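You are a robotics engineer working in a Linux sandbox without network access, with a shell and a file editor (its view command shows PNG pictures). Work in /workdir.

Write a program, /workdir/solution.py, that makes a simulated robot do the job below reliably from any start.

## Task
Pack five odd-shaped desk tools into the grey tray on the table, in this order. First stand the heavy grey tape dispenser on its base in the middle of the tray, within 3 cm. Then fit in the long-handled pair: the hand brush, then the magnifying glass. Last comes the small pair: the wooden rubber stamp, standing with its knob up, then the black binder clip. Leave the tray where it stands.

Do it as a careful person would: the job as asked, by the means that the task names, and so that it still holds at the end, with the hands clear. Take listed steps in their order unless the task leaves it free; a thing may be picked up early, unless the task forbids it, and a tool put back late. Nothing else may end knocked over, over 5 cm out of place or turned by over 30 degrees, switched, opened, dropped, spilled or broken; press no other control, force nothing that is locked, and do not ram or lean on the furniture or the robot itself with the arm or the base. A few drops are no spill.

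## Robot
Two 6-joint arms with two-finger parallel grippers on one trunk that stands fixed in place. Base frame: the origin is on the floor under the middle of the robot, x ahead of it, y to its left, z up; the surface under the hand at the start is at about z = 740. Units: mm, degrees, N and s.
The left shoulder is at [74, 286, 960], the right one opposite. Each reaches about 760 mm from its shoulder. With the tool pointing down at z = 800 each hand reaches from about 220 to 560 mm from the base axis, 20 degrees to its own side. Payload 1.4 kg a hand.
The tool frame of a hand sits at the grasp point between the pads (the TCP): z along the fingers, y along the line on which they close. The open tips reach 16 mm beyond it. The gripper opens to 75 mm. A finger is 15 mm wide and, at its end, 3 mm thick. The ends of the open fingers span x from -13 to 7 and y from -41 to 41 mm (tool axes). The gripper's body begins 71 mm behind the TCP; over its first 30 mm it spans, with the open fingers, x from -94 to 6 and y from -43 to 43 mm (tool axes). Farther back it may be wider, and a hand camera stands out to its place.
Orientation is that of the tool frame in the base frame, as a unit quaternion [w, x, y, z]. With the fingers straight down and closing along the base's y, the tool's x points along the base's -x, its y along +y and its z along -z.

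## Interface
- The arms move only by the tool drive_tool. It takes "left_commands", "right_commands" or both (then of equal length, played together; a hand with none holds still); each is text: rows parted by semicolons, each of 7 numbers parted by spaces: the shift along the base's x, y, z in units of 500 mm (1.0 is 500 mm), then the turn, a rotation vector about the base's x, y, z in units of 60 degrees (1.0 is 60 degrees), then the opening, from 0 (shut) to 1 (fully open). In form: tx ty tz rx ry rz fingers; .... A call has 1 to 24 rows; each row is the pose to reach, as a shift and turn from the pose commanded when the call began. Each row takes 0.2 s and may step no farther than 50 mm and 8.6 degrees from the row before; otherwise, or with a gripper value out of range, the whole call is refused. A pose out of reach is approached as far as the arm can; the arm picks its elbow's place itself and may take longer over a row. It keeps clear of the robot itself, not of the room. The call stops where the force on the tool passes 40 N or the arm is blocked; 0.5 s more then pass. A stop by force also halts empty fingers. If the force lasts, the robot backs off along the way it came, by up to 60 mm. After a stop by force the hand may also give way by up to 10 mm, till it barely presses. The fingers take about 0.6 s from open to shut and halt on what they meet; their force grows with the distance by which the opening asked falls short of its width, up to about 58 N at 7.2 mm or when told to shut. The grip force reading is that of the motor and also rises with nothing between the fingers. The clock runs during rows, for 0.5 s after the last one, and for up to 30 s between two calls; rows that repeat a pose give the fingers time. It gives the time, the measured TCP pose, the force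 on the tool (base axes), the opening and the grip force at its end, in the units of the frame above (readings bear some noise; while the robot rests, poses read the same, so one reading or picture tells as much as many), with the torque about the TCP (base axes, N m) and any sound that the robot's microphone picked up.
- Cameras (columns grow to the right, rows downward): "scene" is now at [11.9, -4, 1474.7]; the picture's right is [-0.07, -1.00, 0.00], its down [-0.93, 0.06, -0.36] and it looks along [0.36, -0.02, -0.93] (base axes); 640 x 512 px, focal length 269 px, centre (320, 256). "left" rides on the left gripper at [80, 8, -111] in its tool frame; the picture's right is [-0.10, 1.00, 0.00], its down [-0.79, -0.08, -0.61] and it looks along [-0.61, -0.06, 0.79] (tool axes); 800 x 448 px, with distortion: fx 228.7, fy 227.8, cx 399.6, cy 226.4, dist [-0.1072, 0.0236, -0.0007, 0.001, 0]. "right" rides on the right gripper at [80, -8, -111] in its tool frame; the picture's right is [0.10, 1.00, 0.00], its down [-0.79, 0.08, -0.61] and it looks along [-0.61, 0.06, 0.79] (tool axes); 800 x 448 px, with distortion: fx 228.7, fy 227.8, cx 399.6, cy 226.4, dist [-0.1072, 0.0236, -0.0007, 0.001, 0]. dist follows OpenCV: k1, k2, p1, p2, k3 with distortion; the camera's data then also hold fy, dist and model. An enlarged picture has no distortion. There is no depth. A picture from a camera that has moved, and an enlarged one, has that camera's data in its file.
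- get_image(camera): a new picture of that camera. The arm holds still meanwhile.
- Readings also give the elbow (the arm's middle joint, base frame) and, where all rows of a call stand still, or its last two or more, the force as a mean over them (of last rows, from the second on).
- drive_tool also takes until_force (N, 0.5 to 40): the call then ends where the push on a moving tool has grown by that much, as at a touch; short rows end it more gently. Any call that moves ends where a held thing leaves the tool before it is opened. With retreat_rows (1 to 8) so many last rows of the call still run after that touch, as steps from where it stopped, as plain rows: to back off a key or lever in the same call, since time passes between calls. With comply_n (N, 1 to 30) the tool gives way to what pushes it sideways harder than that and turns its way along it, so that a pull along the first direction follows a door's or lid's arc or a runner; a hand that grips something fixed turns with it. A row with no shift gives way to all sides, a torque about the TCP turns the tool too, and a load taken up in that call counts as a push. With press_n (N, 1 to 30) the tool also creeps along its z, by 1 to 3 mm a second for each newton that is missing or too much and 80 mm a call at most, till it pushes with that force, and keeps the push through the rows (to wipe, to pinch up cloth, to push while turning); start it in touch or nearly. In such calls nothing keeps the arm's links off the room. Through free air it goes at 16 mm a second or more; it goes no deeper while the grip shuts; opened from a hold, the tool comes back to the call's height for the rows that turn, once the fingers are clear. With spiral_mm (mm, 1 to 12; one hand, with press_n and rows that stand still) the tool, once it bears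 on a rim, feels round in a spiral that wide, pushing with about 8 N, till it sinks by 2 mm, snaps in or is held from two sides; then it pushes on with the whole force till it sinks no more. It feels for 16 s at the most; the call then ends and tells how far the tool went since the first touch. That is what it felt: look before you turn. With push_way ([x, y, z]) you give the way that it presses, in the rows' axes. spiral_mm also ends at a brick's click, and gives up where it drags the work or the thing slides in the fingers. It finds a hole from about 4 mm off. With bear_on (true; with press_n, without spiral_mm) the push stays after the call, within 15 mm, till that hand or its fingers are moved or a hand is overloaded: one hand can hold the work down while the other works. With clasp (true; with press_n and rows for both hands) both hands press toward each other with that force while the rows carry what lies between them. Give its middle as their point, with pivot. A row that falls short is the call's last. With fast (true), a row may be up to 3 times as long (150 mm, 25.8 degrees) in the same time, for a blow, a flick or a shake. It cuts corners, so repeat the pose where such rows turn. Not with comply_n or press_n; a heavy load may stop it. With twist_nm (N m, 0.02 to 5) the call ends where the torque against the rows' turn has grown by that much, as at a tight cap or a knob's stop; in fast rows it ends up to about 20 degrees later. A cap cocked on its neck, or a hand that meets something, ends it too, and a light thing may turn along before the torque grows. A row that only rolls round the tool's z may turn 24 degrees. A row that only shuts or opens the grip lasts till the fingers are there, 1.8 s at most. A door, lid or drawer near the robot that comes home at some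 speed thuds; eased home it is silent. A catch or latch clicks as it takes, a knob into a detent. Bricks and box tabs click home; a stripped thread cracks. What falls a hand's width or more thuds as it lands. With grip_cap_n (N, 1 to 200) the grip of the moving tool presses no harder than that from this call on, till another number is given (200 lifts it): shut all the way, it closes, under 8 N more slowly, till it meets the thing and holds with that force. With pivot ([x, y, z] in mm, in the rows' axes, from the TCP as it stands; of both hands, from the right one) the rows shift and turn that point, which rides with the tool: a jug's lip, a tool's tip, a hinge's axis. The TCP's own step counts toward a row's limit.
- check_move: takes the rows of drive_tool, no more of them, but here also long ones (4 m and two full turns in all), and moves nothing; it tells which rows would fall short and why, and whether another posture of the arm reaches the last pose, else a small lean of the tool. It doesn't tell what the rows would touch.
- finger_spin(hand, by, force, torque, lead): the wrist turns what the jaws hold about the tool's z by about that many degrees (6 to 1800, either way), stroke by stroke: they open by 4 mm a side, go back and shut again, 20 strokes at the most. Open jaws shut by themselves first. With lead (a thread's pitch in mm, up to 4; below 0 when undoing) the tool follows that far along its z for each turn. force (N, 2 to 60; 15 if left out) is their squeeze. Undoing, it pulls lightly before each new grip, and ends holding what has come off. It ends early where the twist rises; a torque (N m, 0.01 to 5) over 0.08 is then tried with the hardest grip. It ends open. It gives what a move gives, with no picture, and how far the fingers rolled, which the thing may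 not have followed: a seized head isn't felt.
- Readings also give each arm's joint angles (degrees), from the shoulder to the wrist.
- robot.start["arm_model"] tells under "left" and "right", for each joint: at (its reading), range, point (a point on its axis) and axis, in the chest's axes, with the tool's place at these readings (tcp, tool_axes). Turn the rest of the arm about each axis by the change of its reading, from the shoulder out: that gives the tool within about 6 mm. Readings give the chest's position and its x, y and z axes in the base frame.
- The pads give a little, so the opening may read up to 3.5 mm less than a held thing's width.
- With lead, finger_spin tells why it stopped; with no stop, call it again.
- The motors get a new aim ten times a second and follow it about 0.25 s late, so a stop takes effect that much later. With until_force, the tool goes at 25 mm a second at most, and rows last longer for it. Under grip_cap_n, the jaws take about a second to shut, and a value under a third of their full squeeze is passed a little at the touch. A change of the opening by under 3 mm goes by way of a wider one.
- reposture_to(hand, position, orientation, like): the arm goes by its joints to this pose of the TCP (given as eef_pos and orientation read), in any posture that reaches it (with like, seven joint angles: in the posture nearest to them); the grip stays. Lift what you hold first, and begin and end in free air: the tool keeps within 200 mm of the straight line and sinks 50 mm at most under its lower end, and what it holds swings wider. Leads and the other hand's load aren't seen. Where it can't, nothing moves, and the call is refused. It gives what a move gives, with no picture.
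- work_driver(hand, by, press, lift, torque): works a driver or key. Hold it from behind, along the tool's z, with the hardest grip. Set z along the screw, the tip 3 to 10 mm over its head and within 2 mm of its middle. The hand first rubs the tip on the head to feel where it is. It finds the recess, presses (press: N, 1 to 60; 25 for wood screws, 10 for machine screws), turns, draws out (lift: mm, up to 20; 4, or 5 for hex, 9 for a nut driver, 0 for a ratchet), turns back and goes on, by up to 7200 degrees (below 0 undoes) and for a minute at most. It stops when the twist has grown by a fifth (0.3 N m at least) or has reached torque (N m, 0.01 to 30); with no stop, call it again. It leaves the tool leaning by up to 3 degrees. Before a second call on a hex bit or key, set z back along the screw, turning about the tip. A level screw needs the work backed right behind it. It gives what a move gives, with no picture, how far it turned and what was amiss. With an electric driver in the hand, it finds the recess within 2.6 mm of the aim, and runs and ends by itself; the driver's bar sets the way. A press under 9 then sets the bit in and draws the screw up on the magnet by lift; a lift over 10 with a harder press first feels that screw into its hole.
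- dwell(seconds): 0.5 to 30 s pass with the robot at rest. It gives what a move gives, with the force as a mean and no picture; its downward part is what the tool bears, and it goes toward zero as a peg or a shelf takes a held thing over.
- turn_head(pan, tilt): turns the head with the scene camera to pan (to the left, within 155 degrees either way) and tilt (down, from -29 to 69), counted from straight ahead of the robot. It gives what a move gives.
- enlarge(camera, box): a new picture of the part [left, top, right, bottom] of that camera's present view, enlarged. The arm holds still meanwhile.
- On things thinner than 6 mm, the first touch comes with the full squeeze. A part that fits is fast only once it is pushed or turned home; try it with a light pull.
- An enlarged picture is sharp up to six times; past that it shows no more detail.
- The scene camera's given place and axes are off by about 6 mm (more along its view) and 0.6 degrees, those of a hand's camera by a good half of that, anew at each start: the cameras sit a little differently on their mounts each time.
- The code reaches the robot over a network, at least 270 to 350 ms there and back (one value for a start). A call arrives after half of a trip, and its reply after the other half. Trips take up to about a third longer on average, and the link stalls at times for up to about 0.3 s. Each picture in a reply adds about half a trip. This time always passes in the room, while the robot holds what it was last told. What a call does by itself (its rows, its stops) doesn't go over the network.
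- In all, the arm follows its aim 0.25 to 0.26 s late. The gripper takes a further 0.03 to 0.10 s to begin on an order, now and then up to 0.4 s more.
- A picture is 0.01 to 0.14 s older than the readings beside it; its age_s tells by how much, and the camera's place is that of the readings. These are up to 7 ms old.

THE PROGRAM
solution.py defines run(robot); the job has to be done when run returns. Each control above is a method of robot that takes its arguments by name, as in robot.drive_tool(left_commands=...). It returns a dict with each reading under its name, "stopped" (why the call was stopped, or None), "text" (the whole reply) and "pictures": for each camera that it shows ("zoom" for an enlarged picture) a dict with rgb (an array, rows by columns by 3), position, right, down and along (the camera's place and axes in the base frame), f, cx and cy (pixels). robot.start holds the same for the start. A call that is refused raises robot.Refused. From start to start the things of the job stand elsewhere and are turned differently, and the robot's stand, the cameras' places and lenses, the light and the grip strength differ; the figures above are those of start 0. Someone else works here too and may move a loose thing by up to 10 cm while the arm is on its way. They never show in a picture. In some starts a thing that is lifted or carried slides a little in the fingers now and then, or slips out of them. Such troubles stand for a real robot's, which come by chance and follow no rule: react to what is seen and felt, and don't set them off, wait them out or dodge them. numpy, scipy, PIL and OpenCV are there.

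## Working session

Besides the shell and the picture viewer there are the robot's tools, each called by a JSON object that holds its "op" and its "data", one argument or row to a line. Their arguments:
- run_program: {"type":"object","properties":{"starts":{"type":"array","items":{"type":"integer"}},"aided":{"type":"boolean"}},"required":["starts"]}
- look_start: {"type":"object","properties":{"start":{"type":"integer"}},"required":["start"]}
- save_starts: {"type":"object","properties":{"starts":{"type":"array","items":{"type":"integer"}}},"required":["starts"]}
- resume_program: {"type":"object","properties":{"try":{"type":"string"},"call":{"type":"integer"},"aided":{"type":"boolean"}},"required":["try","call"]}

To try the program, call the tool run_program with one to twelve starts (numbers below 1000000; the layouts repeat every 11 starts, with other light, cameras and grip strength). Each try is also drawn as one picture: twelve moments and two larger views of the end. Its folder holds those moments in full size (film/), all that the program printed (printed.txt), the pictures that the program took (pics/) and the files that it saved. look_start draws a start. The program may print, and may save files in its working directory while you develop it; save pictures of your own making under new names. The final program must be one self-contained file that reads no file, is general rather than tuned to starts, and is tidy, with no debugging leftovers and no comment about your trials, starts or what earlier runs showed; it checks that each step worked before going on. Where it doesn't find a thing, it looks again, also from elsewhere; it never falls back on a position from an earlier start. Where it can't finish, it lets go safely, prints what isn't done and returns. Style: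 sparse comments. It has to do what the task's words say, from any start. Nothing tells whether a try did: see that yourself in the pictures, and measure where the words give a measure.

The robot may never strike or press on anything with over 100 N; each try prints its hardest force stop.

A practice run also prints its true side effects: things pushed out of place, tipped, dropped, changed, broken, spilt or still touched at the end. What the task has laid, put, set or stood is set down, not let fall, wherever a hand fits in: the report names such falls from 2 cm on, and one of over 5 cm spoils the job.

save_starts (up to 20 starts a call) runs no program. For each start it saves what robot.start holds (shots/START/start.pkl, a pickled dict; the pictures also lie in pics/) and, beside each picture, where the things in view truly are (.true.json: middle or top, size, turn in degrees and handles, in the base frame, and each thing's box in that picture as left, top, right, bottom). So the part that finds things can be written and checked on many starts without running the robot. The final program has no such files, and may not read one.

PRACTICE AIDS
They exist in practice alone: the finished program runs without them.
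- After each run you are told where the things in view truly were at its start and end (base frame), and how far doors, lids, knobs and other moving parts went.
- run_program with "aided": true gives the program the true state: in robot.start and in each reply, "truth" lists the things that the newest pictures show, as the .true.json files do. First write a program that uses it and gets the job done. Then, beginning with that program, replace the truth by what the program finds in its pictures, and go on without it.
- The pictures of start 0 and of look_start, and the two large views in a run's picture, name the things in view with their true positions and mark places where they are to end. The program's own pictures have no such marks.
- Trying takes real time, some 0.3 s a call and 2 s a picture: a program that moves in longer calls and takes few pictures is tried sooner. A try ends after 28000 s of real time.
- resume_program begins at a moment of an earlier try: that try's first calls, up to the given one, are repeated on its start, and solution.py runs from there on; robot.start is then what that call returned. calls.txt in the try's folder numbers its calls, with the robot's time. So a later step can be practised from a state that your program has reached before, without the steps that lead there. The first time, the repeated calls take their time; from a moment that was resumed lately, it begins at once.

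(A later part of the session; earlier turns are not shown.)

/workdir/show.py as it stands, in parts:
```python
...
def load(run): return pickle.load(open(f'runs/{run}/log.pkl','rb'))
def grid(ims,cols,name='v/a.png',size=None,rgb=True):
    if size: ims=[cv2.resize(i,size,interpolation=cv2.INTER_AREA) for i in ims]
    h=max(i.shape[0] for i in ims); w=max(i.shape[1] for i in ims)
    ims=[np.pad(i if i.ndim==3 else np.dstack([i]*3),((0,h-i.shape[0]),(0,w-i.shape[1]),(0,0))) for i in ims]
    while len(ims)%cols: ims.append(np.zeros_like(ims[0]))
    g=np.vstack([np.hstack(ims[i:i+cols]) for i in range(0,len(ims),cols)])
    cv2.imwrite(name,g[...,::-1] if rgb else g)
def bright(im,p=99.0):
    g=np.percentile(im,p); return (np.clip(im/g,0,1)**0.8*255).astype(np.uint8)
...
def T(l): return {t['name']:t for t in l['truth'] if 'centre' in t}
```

View /workdir/v/a.png

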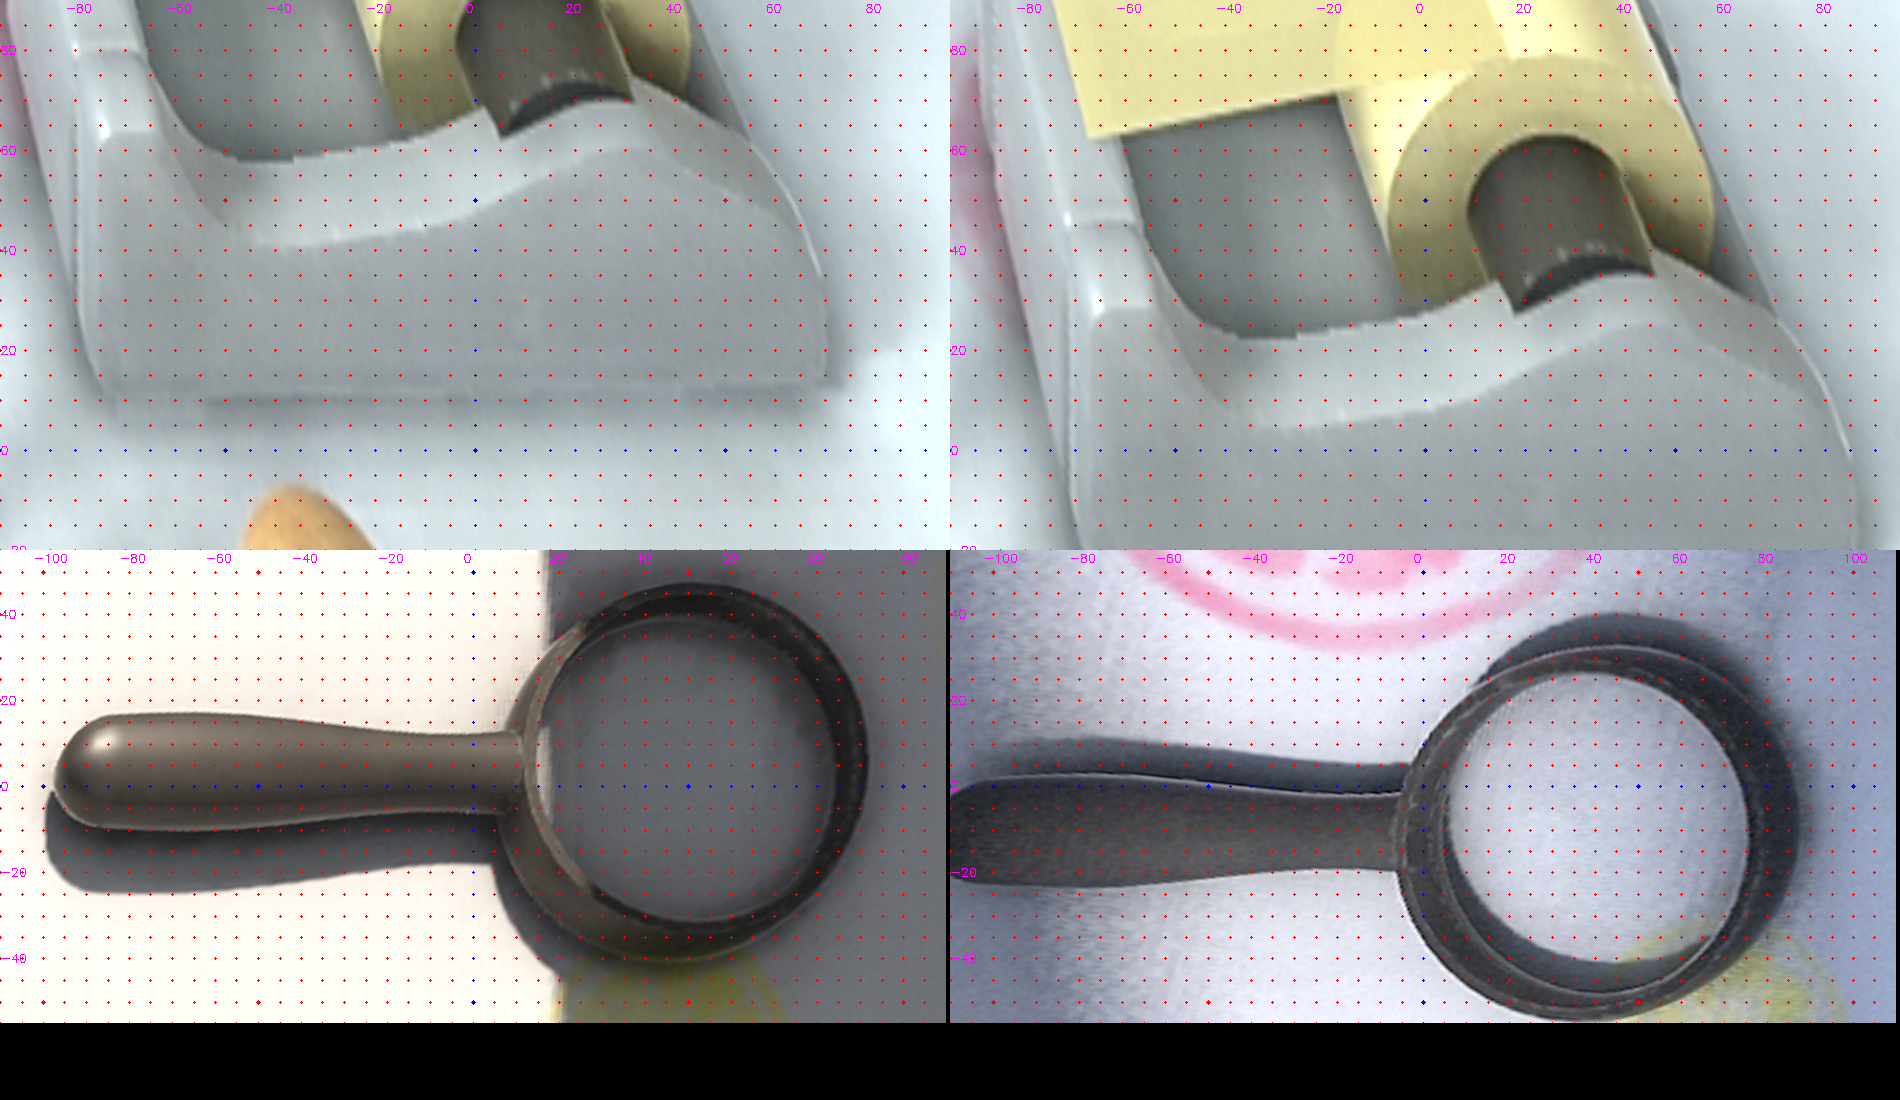

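View /workdir/v/b.png

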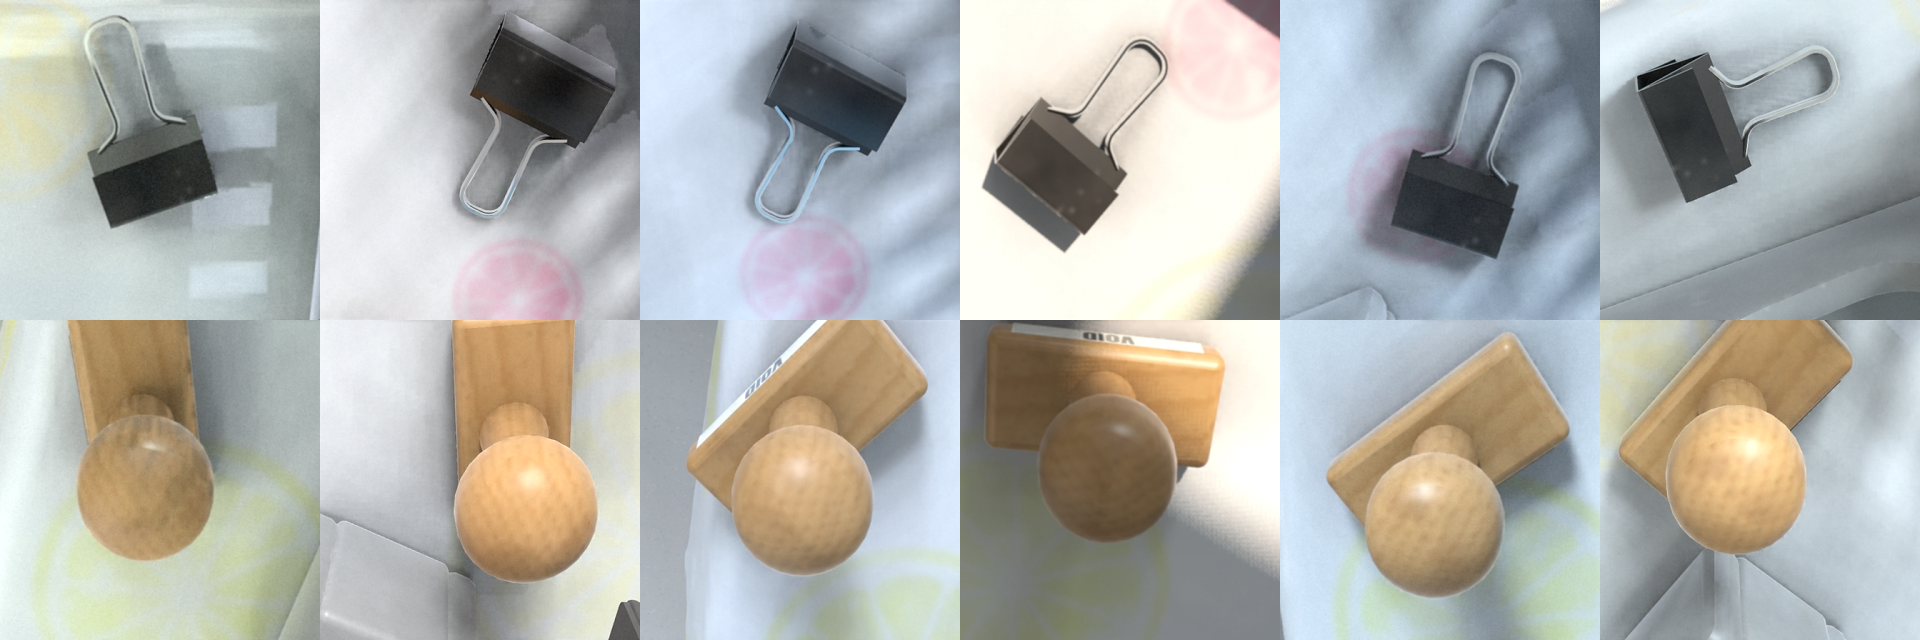

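```bash
cd /workdir; mkdir -p src; cat > src/10_geom.py <<'E'
import cv2
import numpy as np
from scipy.spatial import ConvexHull, cKDTree
from scipy.spatial.transform import Rotation

TABLE = 740.0
UP = np.array([0.0, 0.0, 1.0])
GREY, DARK, WOOD, TAPE, HAIR, WIRE, BULK = range(7)


# ---------------------------------------------------------------- geometry

def unit(v):
    return v / np.maximum(np.linalg.norm(v, axis=-1, keepdims=True), 1e-9)


def frame(shift=(0, 0, 0), turn=(0, 0, 0)):
    """4x4 pose from a shift in mm and a rotation vector in degrees."""
    pose = np.eye(4)
    pose[:3, :3] = Rotation.from_rotvec(np.array(turn, float), degrees=True).as_matrix()
    pose[:3, 3] = shift
    return pose


def about(pivot, shift=(0, 0, 0), turn=(0, 0, 0)):
    return frame(np.add(pivot, shift), turn) @ frame(np.negative(pivot))


def inv(pose):
    return np.linalg.inv(pose)


def apply(pose, points):
    return np.asarray(points) @ pose[:3, :3].T + pose[:3, 3]


def turn_of(pose):
    return Rotation.from_matrix(pose[:3, :3]).as_rotvec(degrees=True)


def heading(v):
    return np.degrees(np.arctan2(v[1], v[0]))


def wrap(angle):
    return (angle + 180) % 360 - 180


# ---------------------------------------------------------------- shapes

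def bar(rows, bevel=0.0):
    """Rings of a bar along x from rows (x, y0, y1, z0, z1)."""
    rings = []
    for x, y0, y1, z0, z1 in rows:
        b = min(bevel, 0.4 * abs(y1 - y0), 0.4 * abs(z1 - z0))
        ring = [(y0, z0), (y1, z0), (y1, z1), (y0, z1)]
        if bevel:
            ring = [(y0 + b, z0), (y1 - b, z0), (y1, z0 + b), (y1, z1 - b),
                    (y1 - b, z1), (y0 + b, z1), (y0, z1 - b), (y0, z0 + b)]
        rings.append([(x, y, z) for y, z in ring])
    return np.array(rings, float)


def box(x0, x1, y0, y1, z0, z1):
    return bar([(x0, y0, y1, z0, z1), (x1, y0, y1, z0, z1)])


def turned(profile, axis, centre, squash=1.0, sides=20):
    """Rings of a body of revolution from rows (place on the axis, radius)."""
    a = np.arange(sides) * 2 * np.pi / sides
    rings = np.array([np.c_[np.full(sides, s), r * np.cos(a), squash * r * np.sin(a)] for s, r in profile])
    return np.roll(rings, axis, axis=2) + centre


def mirrored(rings, axis=1):
    return rings * np.where(np.arange(3) == axis, -1, 1)


def skin(rings):
    """Outward-facing triangles over a stack of rings; capped unless it closes on itself."""
    k, m = rings.shape[:2]
    index = np.arange(k * m).reshape(k, m)
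    closed = np.allclose(rings[0], rings[-1])
    if closed:
        index[-1] = index[0]
    a, d = index[:-1], index[1:]
    b, c = np.roll(a, -1, 1), np.roll(d, -1, 1)
    faces = [np.stack(f, -1).reshape(-1, 3) for f in ((a, b, c), (a, c, d))]
    if not closed:
        fan = np.array([(0, i, i + 1) for i in range(1, m - 1)])
        faces += [index[0][fan[:, ::-1]], index[-1][fan]]
    faces = np.vstack(faces)
    volume = np.linalg.det(rings.reshape(-1, 3)[faces]).sum()
    return faces if volume > 0 else faces[:, ::-1]


class Shape:
    """A rigid model: triangles, points along its edges and points on its surface."""

    def __init__(self, parts, spacing=3.0):
        starts = np.cumsum([0] + [r.size // 3 for _, r in parts])
        faces = [skin(r) + s for (_, r), s in zip(parts, starts)]
        part = np.concatenate([np.full(len(f), i) for i, f in enumerate(faces)])
        stuff = np.array([m for m, _ in parts])[part]
        self.corners = np.vstack([r.reshape(-1, 3) for _, r in parts])
        self.faces = np.vstack(faces)
        self.triangles = tri = self.corners[self.faces]
        cross = np.cross(tri[:, 1] - tri[:, 0], tri[:, 2] - tri[:, 0])
        normal = unit(cross)
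        hulls = [ConvexHull(r.reshape(-1, 3)).equations for _, r in parts]
        solid = [not np.allclose(r[0], r[-1]) for _, r in parts]

        owner = {(f[i], f[i - 2]): n for n, f in enumerate(self.faces.tolist()) for i in range(3)}
        rows = []
        for (a, b), one in owner.items():
            two = owner[b, a]
            if a < b and normal[one] @ normal[two] < 0.9995 and stuff[one] != BULK:
                n = max(1, round(np.linalg.norm(self.corners[b] - self.corners[a]) / spacing))
                rows += [(a, b, one, two, n, i) for i in range(n)]
        a, b, one, two, n, i = np.array(rows, int).reshape(-1, 6).T
        step = (self.corners[b] - self.corners[a]) / n[:, None]
        point = self.corners[a] + step * (i + 0.5)[:, None]
        keep = np.ones(len(a), bool)
        for k, hull in enumerate(hulls):
            for p, q in ((one, two), (two, one)):
                inside = ((point + 0.5 * normal[p] - 0.3 * normal[q]) @ hull[:, :3].T + hull[:, 3] < 0).all(1)
                keep &= ~(inside & solid[k] & (part[one] != k) & (stuff[one] == parts[k][0]))
        self.edge, self.step, self.edge_stuff = point[keep], step[keep], stuff[one][keep]
        self.sides = np.stack([normal[one], normal[two]])[:, keep]
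        self.sharp = (self.sides[0] * self.sides[1]).sum(1) < 0.6
        self.source = (a[keep], b[keep], ((i + 0.5) / n)[keep])  # DEV

        rng = np.random.default_rng(0)
        area = np.linalg.norm(cross, axis=1) / 2
        pick = rng.choice(len(tri), int(area.sum() / spacing ** 2), p=area / area.sum())
        self.surface = (rng.dirichlet(np.ones(3), len(pick))[:, :, None] * tri[pick]).sum(1)
        self.normal, self.stuff = normal[pick], stuff[pick]
        self.low, self.high = self.corners.min(0), self.corners.max(0)
        self.middle = (self.low + self.high) / 2
        self.radius = np.linalg.norm(self.high - self.low) / 2

    def hides(self, eye, points, margin=2.0):
        """Which points lie behind this shape, seen from eye (all in the shape's frame)."""
        a, b, c = (self.triangles - eye).transpose(1, 0, 2)
        volume = (a * np.cross(b, c)).sum(1)
        front = volume < 0
        a, b, c = a[front], b[front], c[front]
        rays = (points - eye).astype(np.float32)
        u, v, w = (rays @ np.cross(p, q).T.astype(np.float32) for p, q in ((a, b), (b, c), (c, a)))
        short = (1 - margin / np.linalg.norm(rays, axis=1))[:, None]
        return ((u <= 0) & (v <= 0) & (w <= 0) & ((u + v + w) * short < volume[front])).any(1)

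    def outline(self, eye):
        """Indices of the edge points seen from eye, and whether each is on a silhouette."""
        facing = ((eye - self.edge) * self.sides).sum(2) > 0
        rim = facing[0] != facing[1]
        seen = np.flatnonzero(rim | (facing[0] & self.sharp))
        seen = seen[~self.hides(eye, self.edge[seen])]
        return seen, rim[seen]
E
cat > src/30_view.py <<'E'


# ---------------------------------------------------------------- pictures

class View:
    """A pinhole picture; pose holds the camera's right, down and forward axes and its place."""

    def __init__(self, rgb, pose, f, cx, cy):
        self.rgb, self.pose, self.f = rgb, pose, f
        self.centre = np.array([cx, cy]) - 0.5
        self.size = np.array(rgb.shape[1::-1])
        self.cache = {}

    @classmethod
    def of(cls, picture):
        pose = np.eye(4)
        axes = np.stack([picture[k] for k in ("right", "down", "along")], 1)
        pose[:3, :3] = Rotation.from_matrix(axes).as_matrix()
        pose[:3, 3] = picture["position"]
        return cls(picture["rgb"], pose, picture["f"], picture["cx"], picture["cy"])

    @property
    def eye(self):
        return self.pose[:3, 3]

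    def project(self, points):
        local = (points - self.eye) @ self.pose[:3, :3]
        depth = np.maximum(local[..., 2], 1.0)
        return self.f * local[..., :2] / depth[..., None] + self.centre, depth

    def holds(self, pixels, border=3):
        return ((pixels >= border) & (pixels < self.size - border)).all(-1)

    def colours(self, blur):
        """Log brightness, yellowness and redness."""
        r, g, b = np.log(cv2.GaussianBlur(self.rgb.astype(np.float32), (0, 0), blur) + 12).transpose(2, 0, 1)
        return np.dstack([(r + g + b) / 3, (r + g) / 2 - b, r - g])

    def gradients(self):
        """Structure tensor as (energy, cos 2a part, sin 2a part), in units of the grain's energy."""
        if "gradients" not in self.cache:
            image = self.colours(1.0) * np.float32([1, 0.6, 0.4])
            gx, gy = (cv2.Sobel(image, cv2.CV_32F, *d, scale=1 / 8) for d in ((1, 0), (0, 1)))
            xx, yy, xy = ((p * q).sum(2) for p, q in ((gx, gx), (gy, gy), (gx, gy)))
            tensor = cv2.GaussianBlur(np.dstack([xx + yy, xx - yy, 2 * xy]), (0, 0), 0.7)
            self.cache["gradients"] = tensor / (3 * np.percentile(tensor[::3, ::3, 0], 40) + 0.004 ** 2)
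        return self.cache["gradients"]


class Body:
    """A shape at a pose."""

    def __init__(self, shape, pose):
        self.shape, self.pose = shape, pose

    def moved(self, motion):
        return Body(self.shape, motion @ self.pose)

    @property
    def middle(self):
        return apply(self.pose, self.shape.middle)

    def hides(self, eye, points):
        back = inv(self.pose)
        eye, points = apply(back, eye), apply(back, points)
        with np.errstate(divide="ignore", invalid="ignore"):
            near, far = np.sort([(c - eye) / (points - eye) for c in (self.shape.low, self.shape.high)], 0)
        hidden = near.max(1) < np.minimum(far.min(1), 1)
        if hidden.any():
            hidden[hidden] = self.shape.hides(eye, points[hidden])
        return hidden


class Outline:
    """The edge points of some bodies that a view should show."""

    def __init__(self, view, bodies, others=()):
        rows = []
        for n, body in enumerate(bodies):
            shape = body.shape
            seen, rim = shape.outline(apply(inv(body.pose), view.eye))
            point = apply(body.pose, shape.edge[seen])
            keep = view.holds(view.project(point)[0])
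            for other in [*bodies, *others]:
                if other is not body and keep.any():
                    keep[keep] = ~other.hides(view.eye, point[keep])
            trust = np.where(rim, 1, 0.5) * TRUST[shape.edge_stuff[seen]]
            rows.append(np.c_[point, shape.step[seen] @ body.pose[:3, :3].T, trust, np.full(len(seen), n), seen][keep])
        rows = np.vstack(rows)
        self.view, self.point, self.body = view, rows[:, :3], rows[:, 7].astype(int)
        self.index = rows[:, 8].astype(int)  # DEV
        self.pixel, depth = view.project(self.point)
        along = view.project(self.point + rows[:, 3:6])[0] - self.pixel
        self.normal = unit(along) @ np.array([[0, 1], [-1, 0]])
        self.scale = view.f / depth
        self.weight = rows[:, 6] * np.linalg.norm(along, axis=1) / self.scale

    def slopes(self):
        """For each point, the world vector whose product with a shift is the move across the edge."""
        view = self.view
        inward = -(self.normal * (self.pixel - view.centre)).sum(1) / view.f
        return np.c_[self.normal, inward] @ view.pose[:3, :3].T

    def matches(self, reach):
        """Offsets in mm and strengths of the picture's edges across each point."""
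        steps = np.linspace(-reach, reach, 2 * int(np.clip(reach * np.median(self.scale), 5, 24)) + 1)
        at = (self.pixel[:, None] + (self.normal * self.scale[:, None])[:, None] * steps[:, None]).astype(np.float32)
        energy, cos, sin = cv2.remap(self.view.gradients(), at[..., 0], at[..., 1], cv2.INTER_LINEAR).transpose(2, 0, 1)
        nx, ny = self.normal.T[..., None]
        across = cos * (nx * nx - ny * ny) + sin * 2 * nx * ny
        height = np.sqrt(np.maximum(energy + across, 0))
        left, mid, right = height[:, :-2], height[:, 1:-1], height[:, 2:]
        peak = (mid > left) & (mid >= right)
        offset = steps[1:-1] + (steps[1] - steps[0]) * peak * (right - left) / (2 * (2 * mid - left - right) + 1e-9)
        aligned = np.clip(across / (energy + 1e-9), 0, 1) ** 4
        return offset, peak * (aligned * np.sqrt(energy) / (np.sqrt(energy) + 2))[:, 1:-1]

    def support(self):
        """Per point, how well an edge of the picture runs through it (0 to 1)."""
        if not len(self.point):
            return np.zeros(0)
        offset, strength = self.matches(4.0)
        tolerance = np.hypot(1.0, 0.7 / self.scale)[:, None]
        return (strength * np.exp(-0.5 * (offset / tolerance) ** 2)).max(1)


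TRUST = np.array([1.0, 1.0, 1.0, 1.5, 0.4, 0.5, 0.0])


def refine(views, bodies, pivot, sigma, others=(), widths=(5, 2.5, 1.2), start=None):
    """The rigid motion (shift, turn about pivot; spread sigma) that lays bodies on the pictures' edges."""
    state = np.zeros(6) if start is None else np.array(start, float)
    prior = np.diag(1 / np.square(np.maximum(sigma, 1e-3)))
    info = prior
    for width in widths:
        moved = [b.moved(about(pivot, state[:3], state[3:])) for b in bodies]
        terms = []
        for view in views:
            line = Outline(view, moved, others)
            if len(line.point) > 5:
                slope = line.slopes()
                jacobian = np.c_[slope, np.radians(np.cross(line.point - pivot - state[:3], slope))]
                terms.append((jacobian, line.weight, *line.matches(2.5 * width + 1)))
        change = np.zeros(6)
        for spread in np.geomspace(width, width / 2, 6):
            info, pull = prior.copy(), -prior @ state
            for jacobian, weight, offset, strength in terms:
                share = strength ** 2 * np.exp(-0.5 * ((offset - (jacobian @ change)[:, None]) / spread) ** 2)
                share *= (weight / (share.sum(1) + 0.08))[:, None] / (12 * max(spread, 0.8) ** 2)
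                info += (jacobian.T * share.sum(1)) @ jacobian
                pull += jacobian.T @ (share * offset).sum(1)
            change = np.linalg.solve(info, pull)
        state += change
    return state, np.linalg.inv(info)
E
cat > models_dev.py <<'E'
import json,os
exec(open('src/10_geom.py').read()); exec(open('src/30_view.py').read())
class PP(dict):
    def __call__(s,k,v): return s.setdefault(k,float(v))
def tray(p):
    L,W,H,t=p('L',172.5),p('W',127.5),p('H',65),p('t',2.5)
    d=p('draft',1.5)
    z0,z1,pitch,sw,sx=p('z0',22),p('z1',50),p('pitch',24.2),p('sw',6.5),p('sx',0)
    o0,o1,lip=p('o0',94),p('o1',97),p('lip',15)
    side=[box(-L,L,W-t,W,0,z0),box(-L,L,W-t,W,z1,H)]
    ends=[-L]+[sx+(i-5.5)*pitch+s*sw for i in range(12) for s in (-1,1)]+[L]
    side+=[box(a,b,W-t,W,z0,z1) for a,b in zip(ends[::2],ends[1::2])]
    r=box(-L,-L+t,o1,W-t,lip,H); r[:,0,1]=o0
    side.append(r)
    parts=side+[mirrored(s) for s in side]+[box(L-t,L,t-W,W-t,0,H),box(-L,t-L,t-W,W-t,0,lip),box(t-L,L-t,t-W,W-t,0,p('floor',3))]
    out=[]
    for r in parts:
        r=r.copy(); r[...,:2]*=1-d*(1-r[...,2:]/H)/np.array([L,W]); out.append((GREY,r))
    return out
def dispenser(p):
    W,t=p('W',29),p('t',9)
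    xs=[p('x0',-75),-71,-62,-54,-45,-33,0,20,36,58,70,p('x1',75)]
    zs=[40,53,52,41,32,29,33,43,49,39,27,14]
    wall=bar([(x,W-t,W,p('b0',14) if i==0 else 0,p(f'z{i}',z)) for i,(x,z) in enumerate(zip(xs,zs))],1.5)
    cx,cz,R,w=p('cx',29),p('cz',40),p('R',32),p('w',9.5)
    hub=turned([(w,p('hr',16)),(p('hw',23),p('hr',16))],1,(cx,0,cz))
    tx,tz=p('tx',-64),p('tz',54); ang=np.arctan2(cz-tz,cx-tx)+np.arcsin(R/np.hypot(cx-tx,cz-tz))
    ux,uz=cx-R*np.sin(ang),cz+R*np.cos(ang)
    return [(GREY,wall),(GREY,mirrored(wall)),(GREY,box(p('px0',-73),p('px1',-59),t-W,W-t,0,p('pz',52))),(GREY,box(p('px1',-59),p('fx',73),t-W,W-t,0,p('fz',12))),
        (TAPE,turned([(-w,R),(w,R)],1,(cx,0,cz),sides=28)),(DARK,hub),(DARK,mirrored(hub)),
        (TAPE,bar([(tx,-w,w,tz-.2,tz),(ux,-w,w,uz-.2,uz)]))]
def brush(p):
    head=bar([(p(f'hx{i}',x) if i!=1 else x,-p(f'hw{i}',w),p(f'hw{i}',w),p(f'hb{i}',b),p(f'ht{i}',t)) for i,(x,w,b,t) in enumerate([(-18,15,46,58),(105,15,46,58),(142,11,46,58)])],2.5)
    grip=bar([(p(f'gx{i}',x) if i in (0,5) else x,-p(f'gw{i}',w),p(f'gw{i}',w),p(f'gb{i}',b),p(f'gt{i}',t)) for i,(x,w,b,t) in enumerate([(-142,3,66,74),(-134,8,63,77),(-100,9.5,60,78),(-60,9.5,58,76),(-18,9,55,72),(4,8,55,68)])],3.5)
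    x0,x1,w0,w1=p('bx0',-12),p('bx1',132),p('bw0',17),p('bw1',12)
    hair=box(x0,x1,-w0,w0,0,46); top=hair[...,2]>1
    hair[...,1][top]*=w1/w0; hair[0,2:,0]=p('bx2',-10); hair[1,2:,0]=p('bx3',128)
    return [(GREY,head),(GREY,grip),(HAIR,hair)]
def magnifier(p):
    R,r,z0,z1=p('R',41),p('r',36.5),p('z0',3.5),p('z1',14.5)
    ring=turned([(z0,r),(z0,R),(z1,R),(z1,r),(z0,r)],2,(p('cx',53.5),0,0),sides=32)
    prof=[(p('x0',-95),3),(-92,p('r1',7.5)),(-85,p('r2',11)),(-70,p('r3',12.2)),(-50,p('r4',11.5)),(-25,p('r5',9)),(-5,p('r6',8.3)),(14,p('r7',8.5))]
    return [(DARK,ring),(DARK,turned(prof,0,(0,0,p('hz',9)),p('sq',.75),16))]
def stamp(p):
    L,W,H,z0=p('L',31),p('W',16),p('H',20),p('z0',3)
    R,cz=p('R',16),p('cz',62)
    b=p('b',2)
    block=bar([(-L,b-W,W-b,z0,H-b),(b-L,-W,W,z0,H),(L-b,-W,W,z0,H),(L,b-W,W-b,z0,H-b)],b)
    prof=[(H,p('n0',10.5)),(27,p('n1',9)),(36,p('n2',6.5)),(44,p('n3',7.5))]+[(cz-R*p('e',1)*np.cos(a),R*np.sin(a)) for a in np.radians([40,60,80,100,120,140,158,173])]
    return [(WOOD,block),(WOOD,turned(prof,2,(0,0,0)))]
def clip(p):
    W=p('W',16)
    ring=[(p('y0',-26.5),p('z0',15.5)),(p('y1',-21.5),p('z1',0.5)),(p('y2',-1),p('z2',2)),(p('y2',-1),p('z3',4.5)),(p('y4',-7),p('z4',6))]
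    ring=[ring[0],ring[1],ring[2],ring[3]]
    body=np.array([[(x,y,z) for y,z in ring] for x in (-W,W)])
    path=np.array([(p('wx0',11),p('wy0',-1),p('wz0',4)),(p('wx1',5),p('wy1',4),0),(p('wx2',6.3),p('wy2',21),0),(p('wx3',3.5),p('wy3',25.7),p('wz1',2))])
    path[:,2]=np.interp(path[:,1],path[[0,3],1],path[[0,3],2]); path=np.vstack([path,mirrored(path,0)[::-1]])
    side=np.cross(unit(np.gradient(path,axis=0)),UP)
    wire=path[:,None]+p('wr',.9)*np.stack([side,0*side+UP,-side,0*side-UP],1)
    return [(DARK,body),(WIRE,wire)]
BUILD={'letter tray':tray,'tape dispenser':dispenser,'hand brush':brush,'magnifying glass':magnifier,'rubber stamp':stamp,'binder clip':clip}
SP={'letter tray':5,'binder clip':2,'rubber stamp':2.5}
PAR={k:PP() for k in BUILD}
if os.path.exists('par.json'):
    for k,v in json.load(open('par.json')).items(): PAR.setdefault(k,PP()).update(v)
def shapes(): return {k:Shape(f(PAR[k]),SP.get(k,3)) for k,f in BUILD.items()}
def truepose(t):
    return frame([*t['centre'][:2],t['foot_top_z'][0]],[0,0,t['yaw']+(90 if t['name']=='letter tray' else 0)])
def draw(view,bodies,others=(),s=1):
    from show import bright
    im=cv2.resize(bright(view.rgb),None,fx=s,fy=s,interpolation=cv2.INTER_CUBIC)
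    o=Outline(view,bodies,others); q=o.support()
    for (u,v),k in zip((o.pixel+.5)*s-.5,q): cv2.circle(im,(int(u*16),int(v*16)),16,(int(255*(1-min(1,k*1.6))),int(255*min(1,k*1.6)),0),-1,cv2.LINE_AA,4)
    return im
E
cat > t1.py <<'E'
from models_dev import *
from show import *
import time
t=time.time(); S=shapes(); print(time.time()-t,{k:(len(s.faces),len(s.edge),len(s.surface)) for k,s in S.items()})
L=load('004_start29'); tr={}
for l in L[:9]: tr.update(T(l))
for l in L[9:]:
    if 'letter tray' in T(l): tr.setdefault('letter tray',T(l)['letter tray'])
B=[Body(S[k],truepose(tr[k])) for k in S]
V=[View.of(l['pic']) for l in L[3:9]]
t=time.time()
piv=V[0].eye.copy()
st,cov=refine(V,B,piv,[6,6,8,.6,.6,.6],widths=(12,8,5,2.5,1.2)); print(st.round(2),np.sqrt(np.diag(cov)).round(2),time.time()-t)
B=[b.moved(about(piv,st[:3],st[3:])) for b in B]
grid([draw(v,B) for v in V],3)
E
python3 t1.py
```

```text
0.08070063591003418 {'letter tray': (420, 1640, 12160), 'tape dispenser': (672, 1895, 7723), 'hand brush': (148, 1209, 5095), 'magnifying glass': (508, 1298, 1525), 'rubber stamp': (536, 1154, 1824), 'binder clip': (72, 345, 711)}
[-6.48  7.35  4.71 -0.22 -0.64  0.1 ] [0.91 0.58 0.68 0.03 0.07 0.02] 0.5027782917022705
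```

View /workdir/v/a.png

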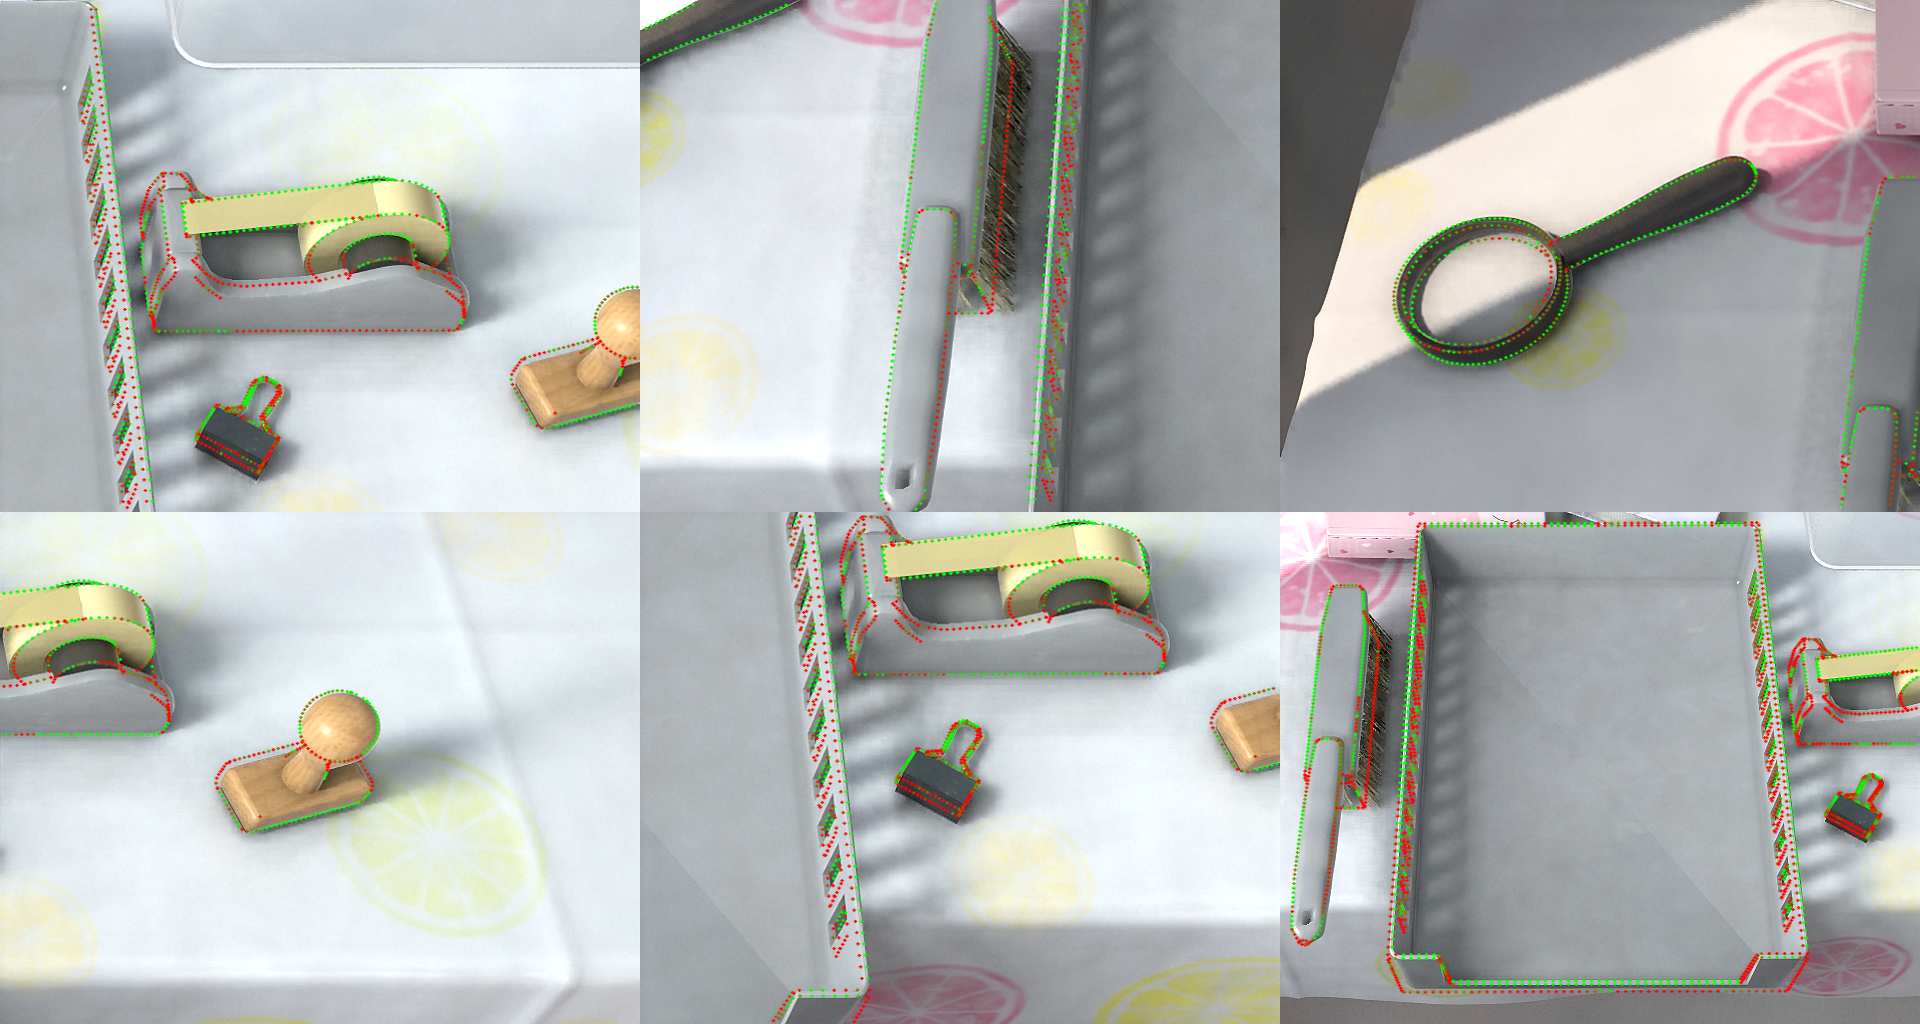

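```bash
cd /workdir; python3 - <<'E'
s=open('src/30_view.py').read()
s=s.replace('''        return self.cache["gradients"]

''','''        return self.cache["gradients"]

    def nearness(self, tolerance):
        """For each of BINS directions, how near an edge of that direction is, less the local average."""
        if tolerance not in self.cache:
            energy, cos, sin = self.gradients().transpose(2, 0, 1)
            angle = np.arctan2(sin, cos) / 2
            height = np.minimum(np.sqrt(np.hypot(cos, sin)) * 100, 30000)
            thin = cv2.Canny(*((height * f(angle)).astype(np.int16) for f in (np.cos, np.sin)), 100, 170, L2gradient=True)
            thin = (thin > 0) & (np.hypot(cos, sin) > 0.6 * energy)
            maps = []
            for k in range(BINS):
                edges = thin & (np.cos(2 * (angle - k * np.pi / BINS)) > np.cos(1.7 * np.pi / BINS))
                distance = cv2.distanceTransform((~edges).astype(np.uint8), cv2.DIST_L2, 3)
                near = np.exp(-0.5 * np.minimum(distance / tolerance, 6) ** 2)
                near -= 0.7 * cv2.blur(near, (int(10 * tolerance) | 1,) * 2)
                near[[0, -1]], near[:, [0, -1]] = 0, 0
                maps.append(near)
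            self.cache[tolerance] = np.array(maps)
        return self.cache[tolerance]

''')
s=s.replace('''        self.scale = view.f / depth
''','''        self.bin = np.round(np.arctan2(*self.normal.T[::-1]) * BINS / np.pi).astype(int) % BINS
        self.scale = view.f / depth
''')
s=s.replace('''TRUST = np.array([1.0, 1.0, 1.0, 1.5, 0.4, 0.5, 0.0])
''','''TRUST = np.array([1.0, 1.0, 1.0, 1.5, 0.4, 0.5, 0.0])
BINS = 10


def thinned(weight, count):
    """About count indices, spread in proportion to weight."""
    total = np.cumsum(weight)
    return np.searchsorted(total, (np.arange(count) + 0.5) / count * total[-1])


def support(views, bodies, others=()):
    """The share of the bodies' outline that the pictures bear out, and the outline's length."""
    lines = [Outline(view, bodies, others) for view in views]
    length = sum(line.weight.sum() for line in lines)
    return sum(line.weight @ line.support() for line in lines) / max(length, 1.0), length
''')
s+='''

def align(views, bodies, pivot, sigma, others=(), tries=4):
    """Like refine, but from far off: scatter guesses, then refine the best. Gives (state, spread, support)."""
    sigma, rng = np.maximum(sigma, 1e-3), np.random.default_rng(0)
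    lines = [line for line in (Outline(view, bodies, others) for view in views) if len(line.point) > 5]
    if not lines:
        return np.zeros(6), np.diag(sigma ** 2), 0.0
    picks = [thinned(line.weight, 300 // len(lines)) for line in lines]
    guesses = rng.normal(size=(2500, 6)) * sigma * 1.2
    for tolerance, scatter in ((5.0, 0.3), (3.5, 0.15), (2.5, 0)):
        turns = Rotation.from_rotvec(guesses[:, 3:], degrees=True).as_matrix()
        score = -0.004 * np.square(guesses / sigma).sum(1)
        for line, pick in zip(lines, picks):
            points = (line.point[pick] - pivot) @ turns.transpose(0, 2, 1) + pivot + guesses[:, None, :3]
            u, v = np.clip(line.view.project(points)[0] + 0.5, 0, line.view.size - 1).astype(int).transpose(2, 0, 1)
            near = line.view.nearness(max(2, round(tolerance * np.median(line.scale))))
            score += near[line.bin[pick], v, u].mean(1) / len(lines)
        guesses = guesses[np.argsort(-score)]
        if scatter:
            guesses = np.repeat(guesses[:60], 30, 0) + rng.normal(size=(1800, 6)) * sigma * scatter
    lever = np.r_[np.ones(3), np.full(3, np.radians(np.linalg.norm(lines[0].point - pivot, axis=1).mean()))]
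    results = []
    for _ in range(tries):
        state, spread = refine(views, bodies, pivot, sigma, others, (3, 1.8, 1.2), guesses[0])
        moved = [b.moved(about(pivot, state[:3], state[3:])) for b in bodies]
        results.append((state, spread, support(views, moved, others)[0]))
        guesses = guesses[np.linalg.norm((guesses - guesses[0]) * lever, axis=1) > 8]
        if not len(guesses):
            break
    return max(results, key=lambda r: r[2] - 0.001 * np.square(r[0] / sigma).sum())
'''
open('src/30_view.py','w').write(s)
E
cat >> models_dev.py <<'E'
def finger(p):
    st=[(16,-3,4,2.5),(0,-11,5,5),(-15,-19,5.5,9),(-30,-30,6,16),(-50,-45,6,24)]
    rings=[]
    for i,(z,x0,x1,t) in enumerate(st):
        if i==0: z=p('z0',z)
        x0,x1,t=p(f'a{i}',x0),p(f'b{i}',x1),p(f't{i}',t)
        rings.append([(x0,0,z),(x1,0,z),(p(f'c{i}',x1-1),t,z),(x0+.3*(x1-x0),t,z)])
    return [(DARK,np.array(rings,float))]
BUILD['finger']=finger; SP['finger']=2
def bulk(): return Shape([(BULK,box(-94,8,-66,66,-110,-48)),(BULK,box(-80,-10,-35,35,-220,-110))],6)
def quat(q): return Rotation.from_quat([q[1],q[2],q[3],q[0]]).as_matrix()
def toolpose(st,h):
    P=np.eye(4); P[:3,:3]=quat(st[h+'_orientation']); P[:3,3]=st[h+'_eef_pos']; return P
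def fingers(S,P,w):
    return [Body(S['finger'],P@frame([0,w/2,0])),Body(S['finger'],P@np.diag([1.,-1,1,1])@frame([0,w/2,0]))]
E
cat > t2.py <<'E'
from models_dev import *
from show import *
import time,sys
S=shapes(); BK=bulk()
ims=[]
for n in (29,25):
  L=load(f'004_start{n}'); tr={}
  for l in L: 
    for k,t in T(l).items(): tr.setdefault(k,t)
  B=[Body(S[k],truepose(tr[k])) for k in S if k in tr]
  for i in range(9,len(L),2):
    l=L[i]; h=l['cam']; P=toolpose(l['state'],h); V=[View.of(l['pic'])]
    F=fingers(S,P,75)+[Body(BK,P)]
    t=time.time()
    st,cov,q=align(V,B,P[:3,3],[6,6,6,3,3,3],F)
    print(n,l['tag'],st.round(1),np.sqrt(np.diag(cov)).round(2),round(q,2),round(time.time()-t,1))
    if n==29 and i in (9,13,17,21,23,27): ims.append(draw(V[0],[b.moved(about(P[:3,3],st[:3],st[3:])) for b in B]+F))
grid(ims,2)
E
python3 t2.py
```

```text
Traceback (most recent call last):
  File "/workdir/t2.py", line 4, in <module>
    S=shapes(); BK=bulk()
  File "/workdir/models_dev.py", line 66, in shapes
    def shapes(): return {k:Shape(f(PAR[k]),SP.get(k,3)) for k,f in BUILD.items()}
                                    ~~~^^^
KeyError: 'finger'
```

View /workdir/v/a.png

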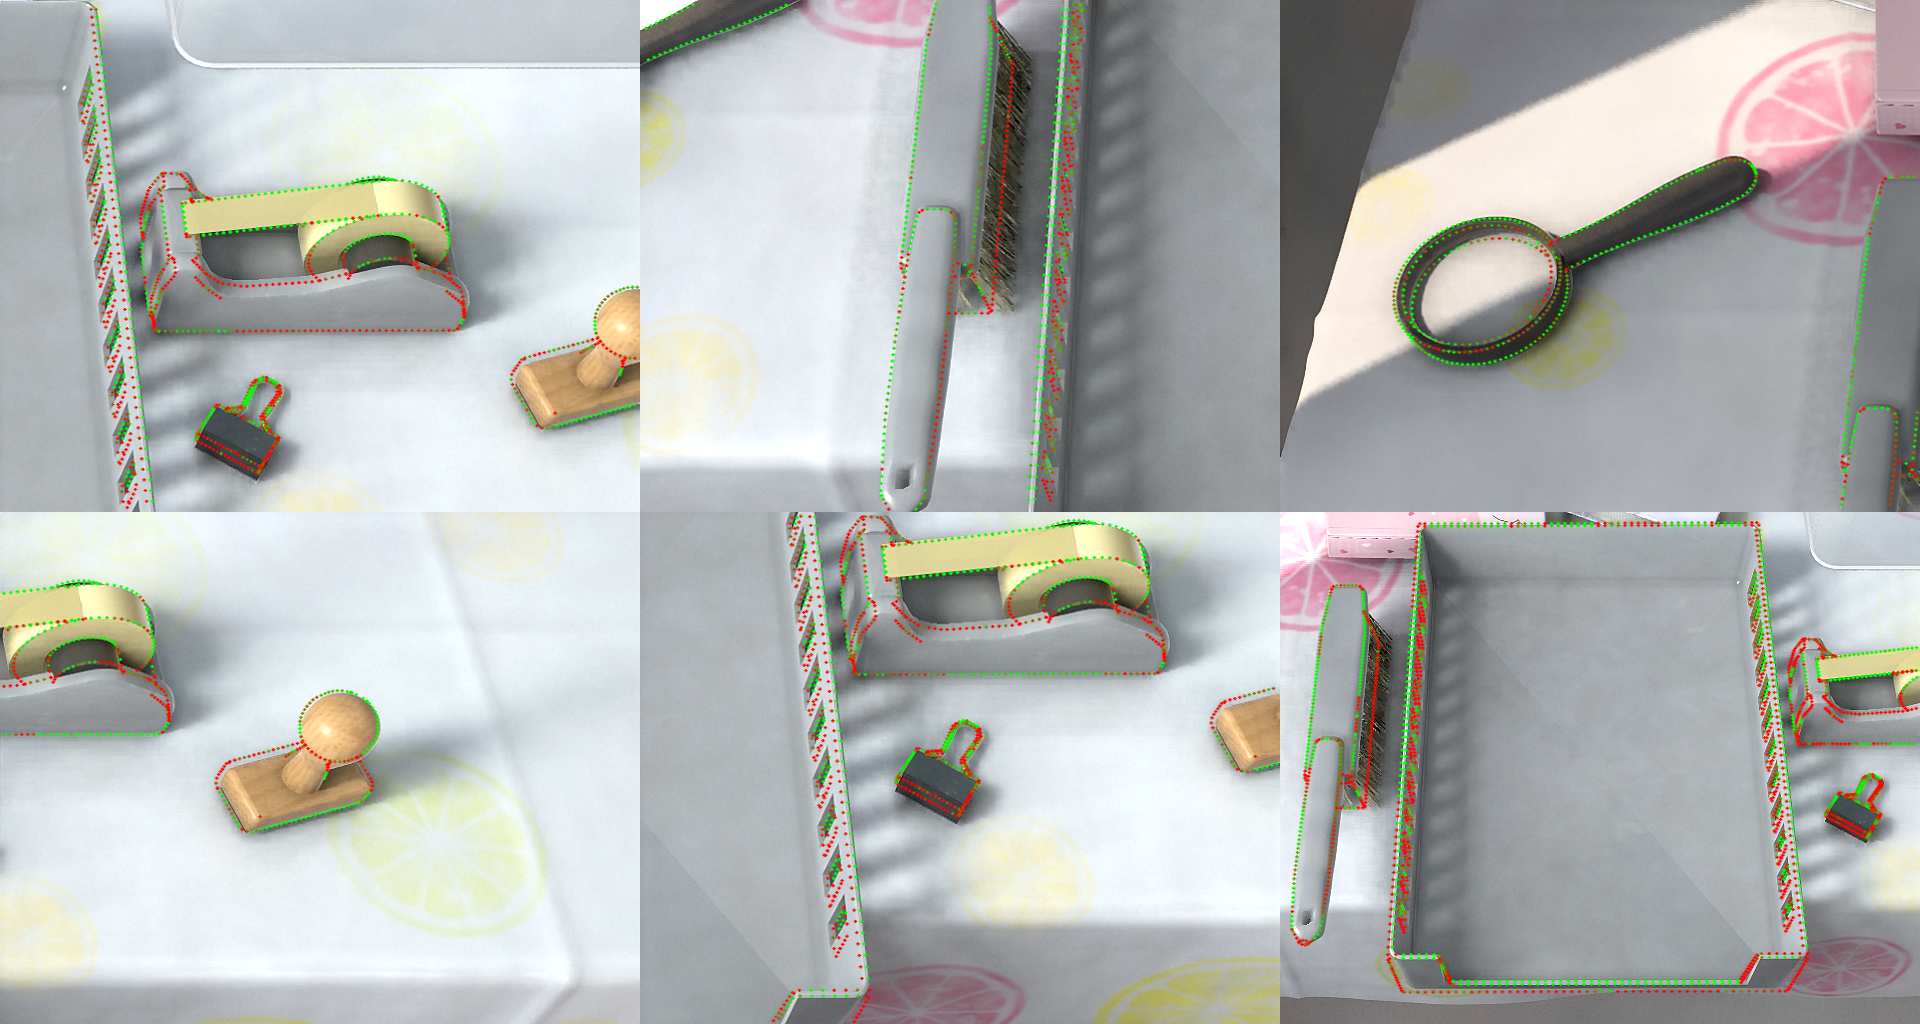

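```bash
cd /workdir; sed -i "s/^BUILD\['finger'\]=finger; SP\['finger'\]=2/BUILD['finger']=finger; SP['finger']=2; PAR.setdefault('finger',PP())/" models_dev.py; python3 t2.py
```

```text
29 hand hand brush [ 7.6 -5.5 -3.4 -4.5 -4.1 -0.9] [0.41 0.38 0.22 0.14 0.14 0.05] 0.4 0.6
29 hand hand brush [ 3.1  0.2  1.9 -1.8 -1.6 -0.9] [1.53 0.18 0.63 0.09 0.28 0.07] 0.53 0.4
29 hand magnifying glass [ 0.9 -0.2 -2.7 -1.2 -6.1 -0.4] [0.57 0.25 0.39 0.09 0.17 0.04] 0.39 0.5
29 hand magnifying glass [ 1.  -3.9 -2.4  2.4 -3.9  1.1] [0.76 0.65 0.39 0.16 0.28 0.11] 0.41 0.4
29 hand tape dispenser [ 2.6  2.3 -3.7 -0.7 -1.9 -1.4] [0.34 0.24 0.29 0.09 0.17 0.04] 0.35 0.5
29 hand tape dispenser [-4.8 -0.7  1.6 -0.1 -2.3 -1.8] [0.29 0.36 0.38 0.13 0.12 0.05] 0.32 0.5
29 hand rubber stamp [-0.3 -1.7 -1.9 -2.4 -2.4 -2. ] [0.76 1.59 1.26 0.69 0.33 0.28] 0.4 0.4
29 hand rubber stamp [ 4.9  4.9 -8.7 -0.  -0.6 -0.9] [0.52 0.32 0.48 0.06 0.15 0.05] 0.3 0.6
29 hand binder clip [ 1.2 -1.4 -4.4 -0.6 -2.3 -1. ] [0.58 0.37 0.73 0.19 0.29 0.07] 0.35 0.5
29 hand binder clip [ 1.9  3.1 -4.5  0.5 -1.2 -1.2] [0.42 0.2  0.24 0.06 0.16 0.04] 0.32 0.6
25 hand hand brush [ 3.3 -1.6 -9.2  0.5  1.9  0.3] [0.66 0.36 0.44 0.21 0.17 0.1 ] 0.31 0.5
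25 hand hand brush [ 6.5  2.5 -7.7 -0.4  2.8  0.7] [0.36 0.14 0.16 0.03 0.11 0.04] 0.33 0.5
25 hand magnifying glass [-3.4 -1.4 -5.4  0.7  1.6  1.4] [0.7  0.42 0.66 0.19 0.25 0.05] 0.46 0.5
25 hand magnifying glass [-5.1  3.4 -7.3 -2.   0.8  0.3] [1.44 0.73 1.09 0.22 0.61 0.08] 0.49 0.4
25 hand tape dispenser [ 1.8 -0.1  4.4  1.  -1.1 -0.2] [0.51 0.48 0.56 0.21 0.24 0.06] 0.36 0.4
25 hand tape dispenser [-1.7 -0.7  0.1  3.2 -3.1 -1.8] [0.49 0.45 0.68 0.14 0.23 0.05] 0.35 0.5
25 hand rubber stamp [ 2.3 -6.4 -5.2  3.5 -2.6 -0. ] [0.91 1.02 0.88 0.39 0.43 0.23] 0.33 0.4
25 hand rubber stamp [ 3.6  4.2 -2.1  0.9 -0.6 -0.8] [0.99 0.54 0.65 0.17 0.41 0.17] 0.31 0.5
25 hand binder clip [ 4.3  0.9  0.8  0.8  0.2 -1.3] [0.29 0.19 0.25 0.06 0.12 0.03] 0.32 0.5
25 hand binder clip [ 5.2 -2.4 -1.1  5.2 -0.3 -1.2] [0.33 0.33 0.41 0.14 0.14 0.05] 0.38 0.5
```

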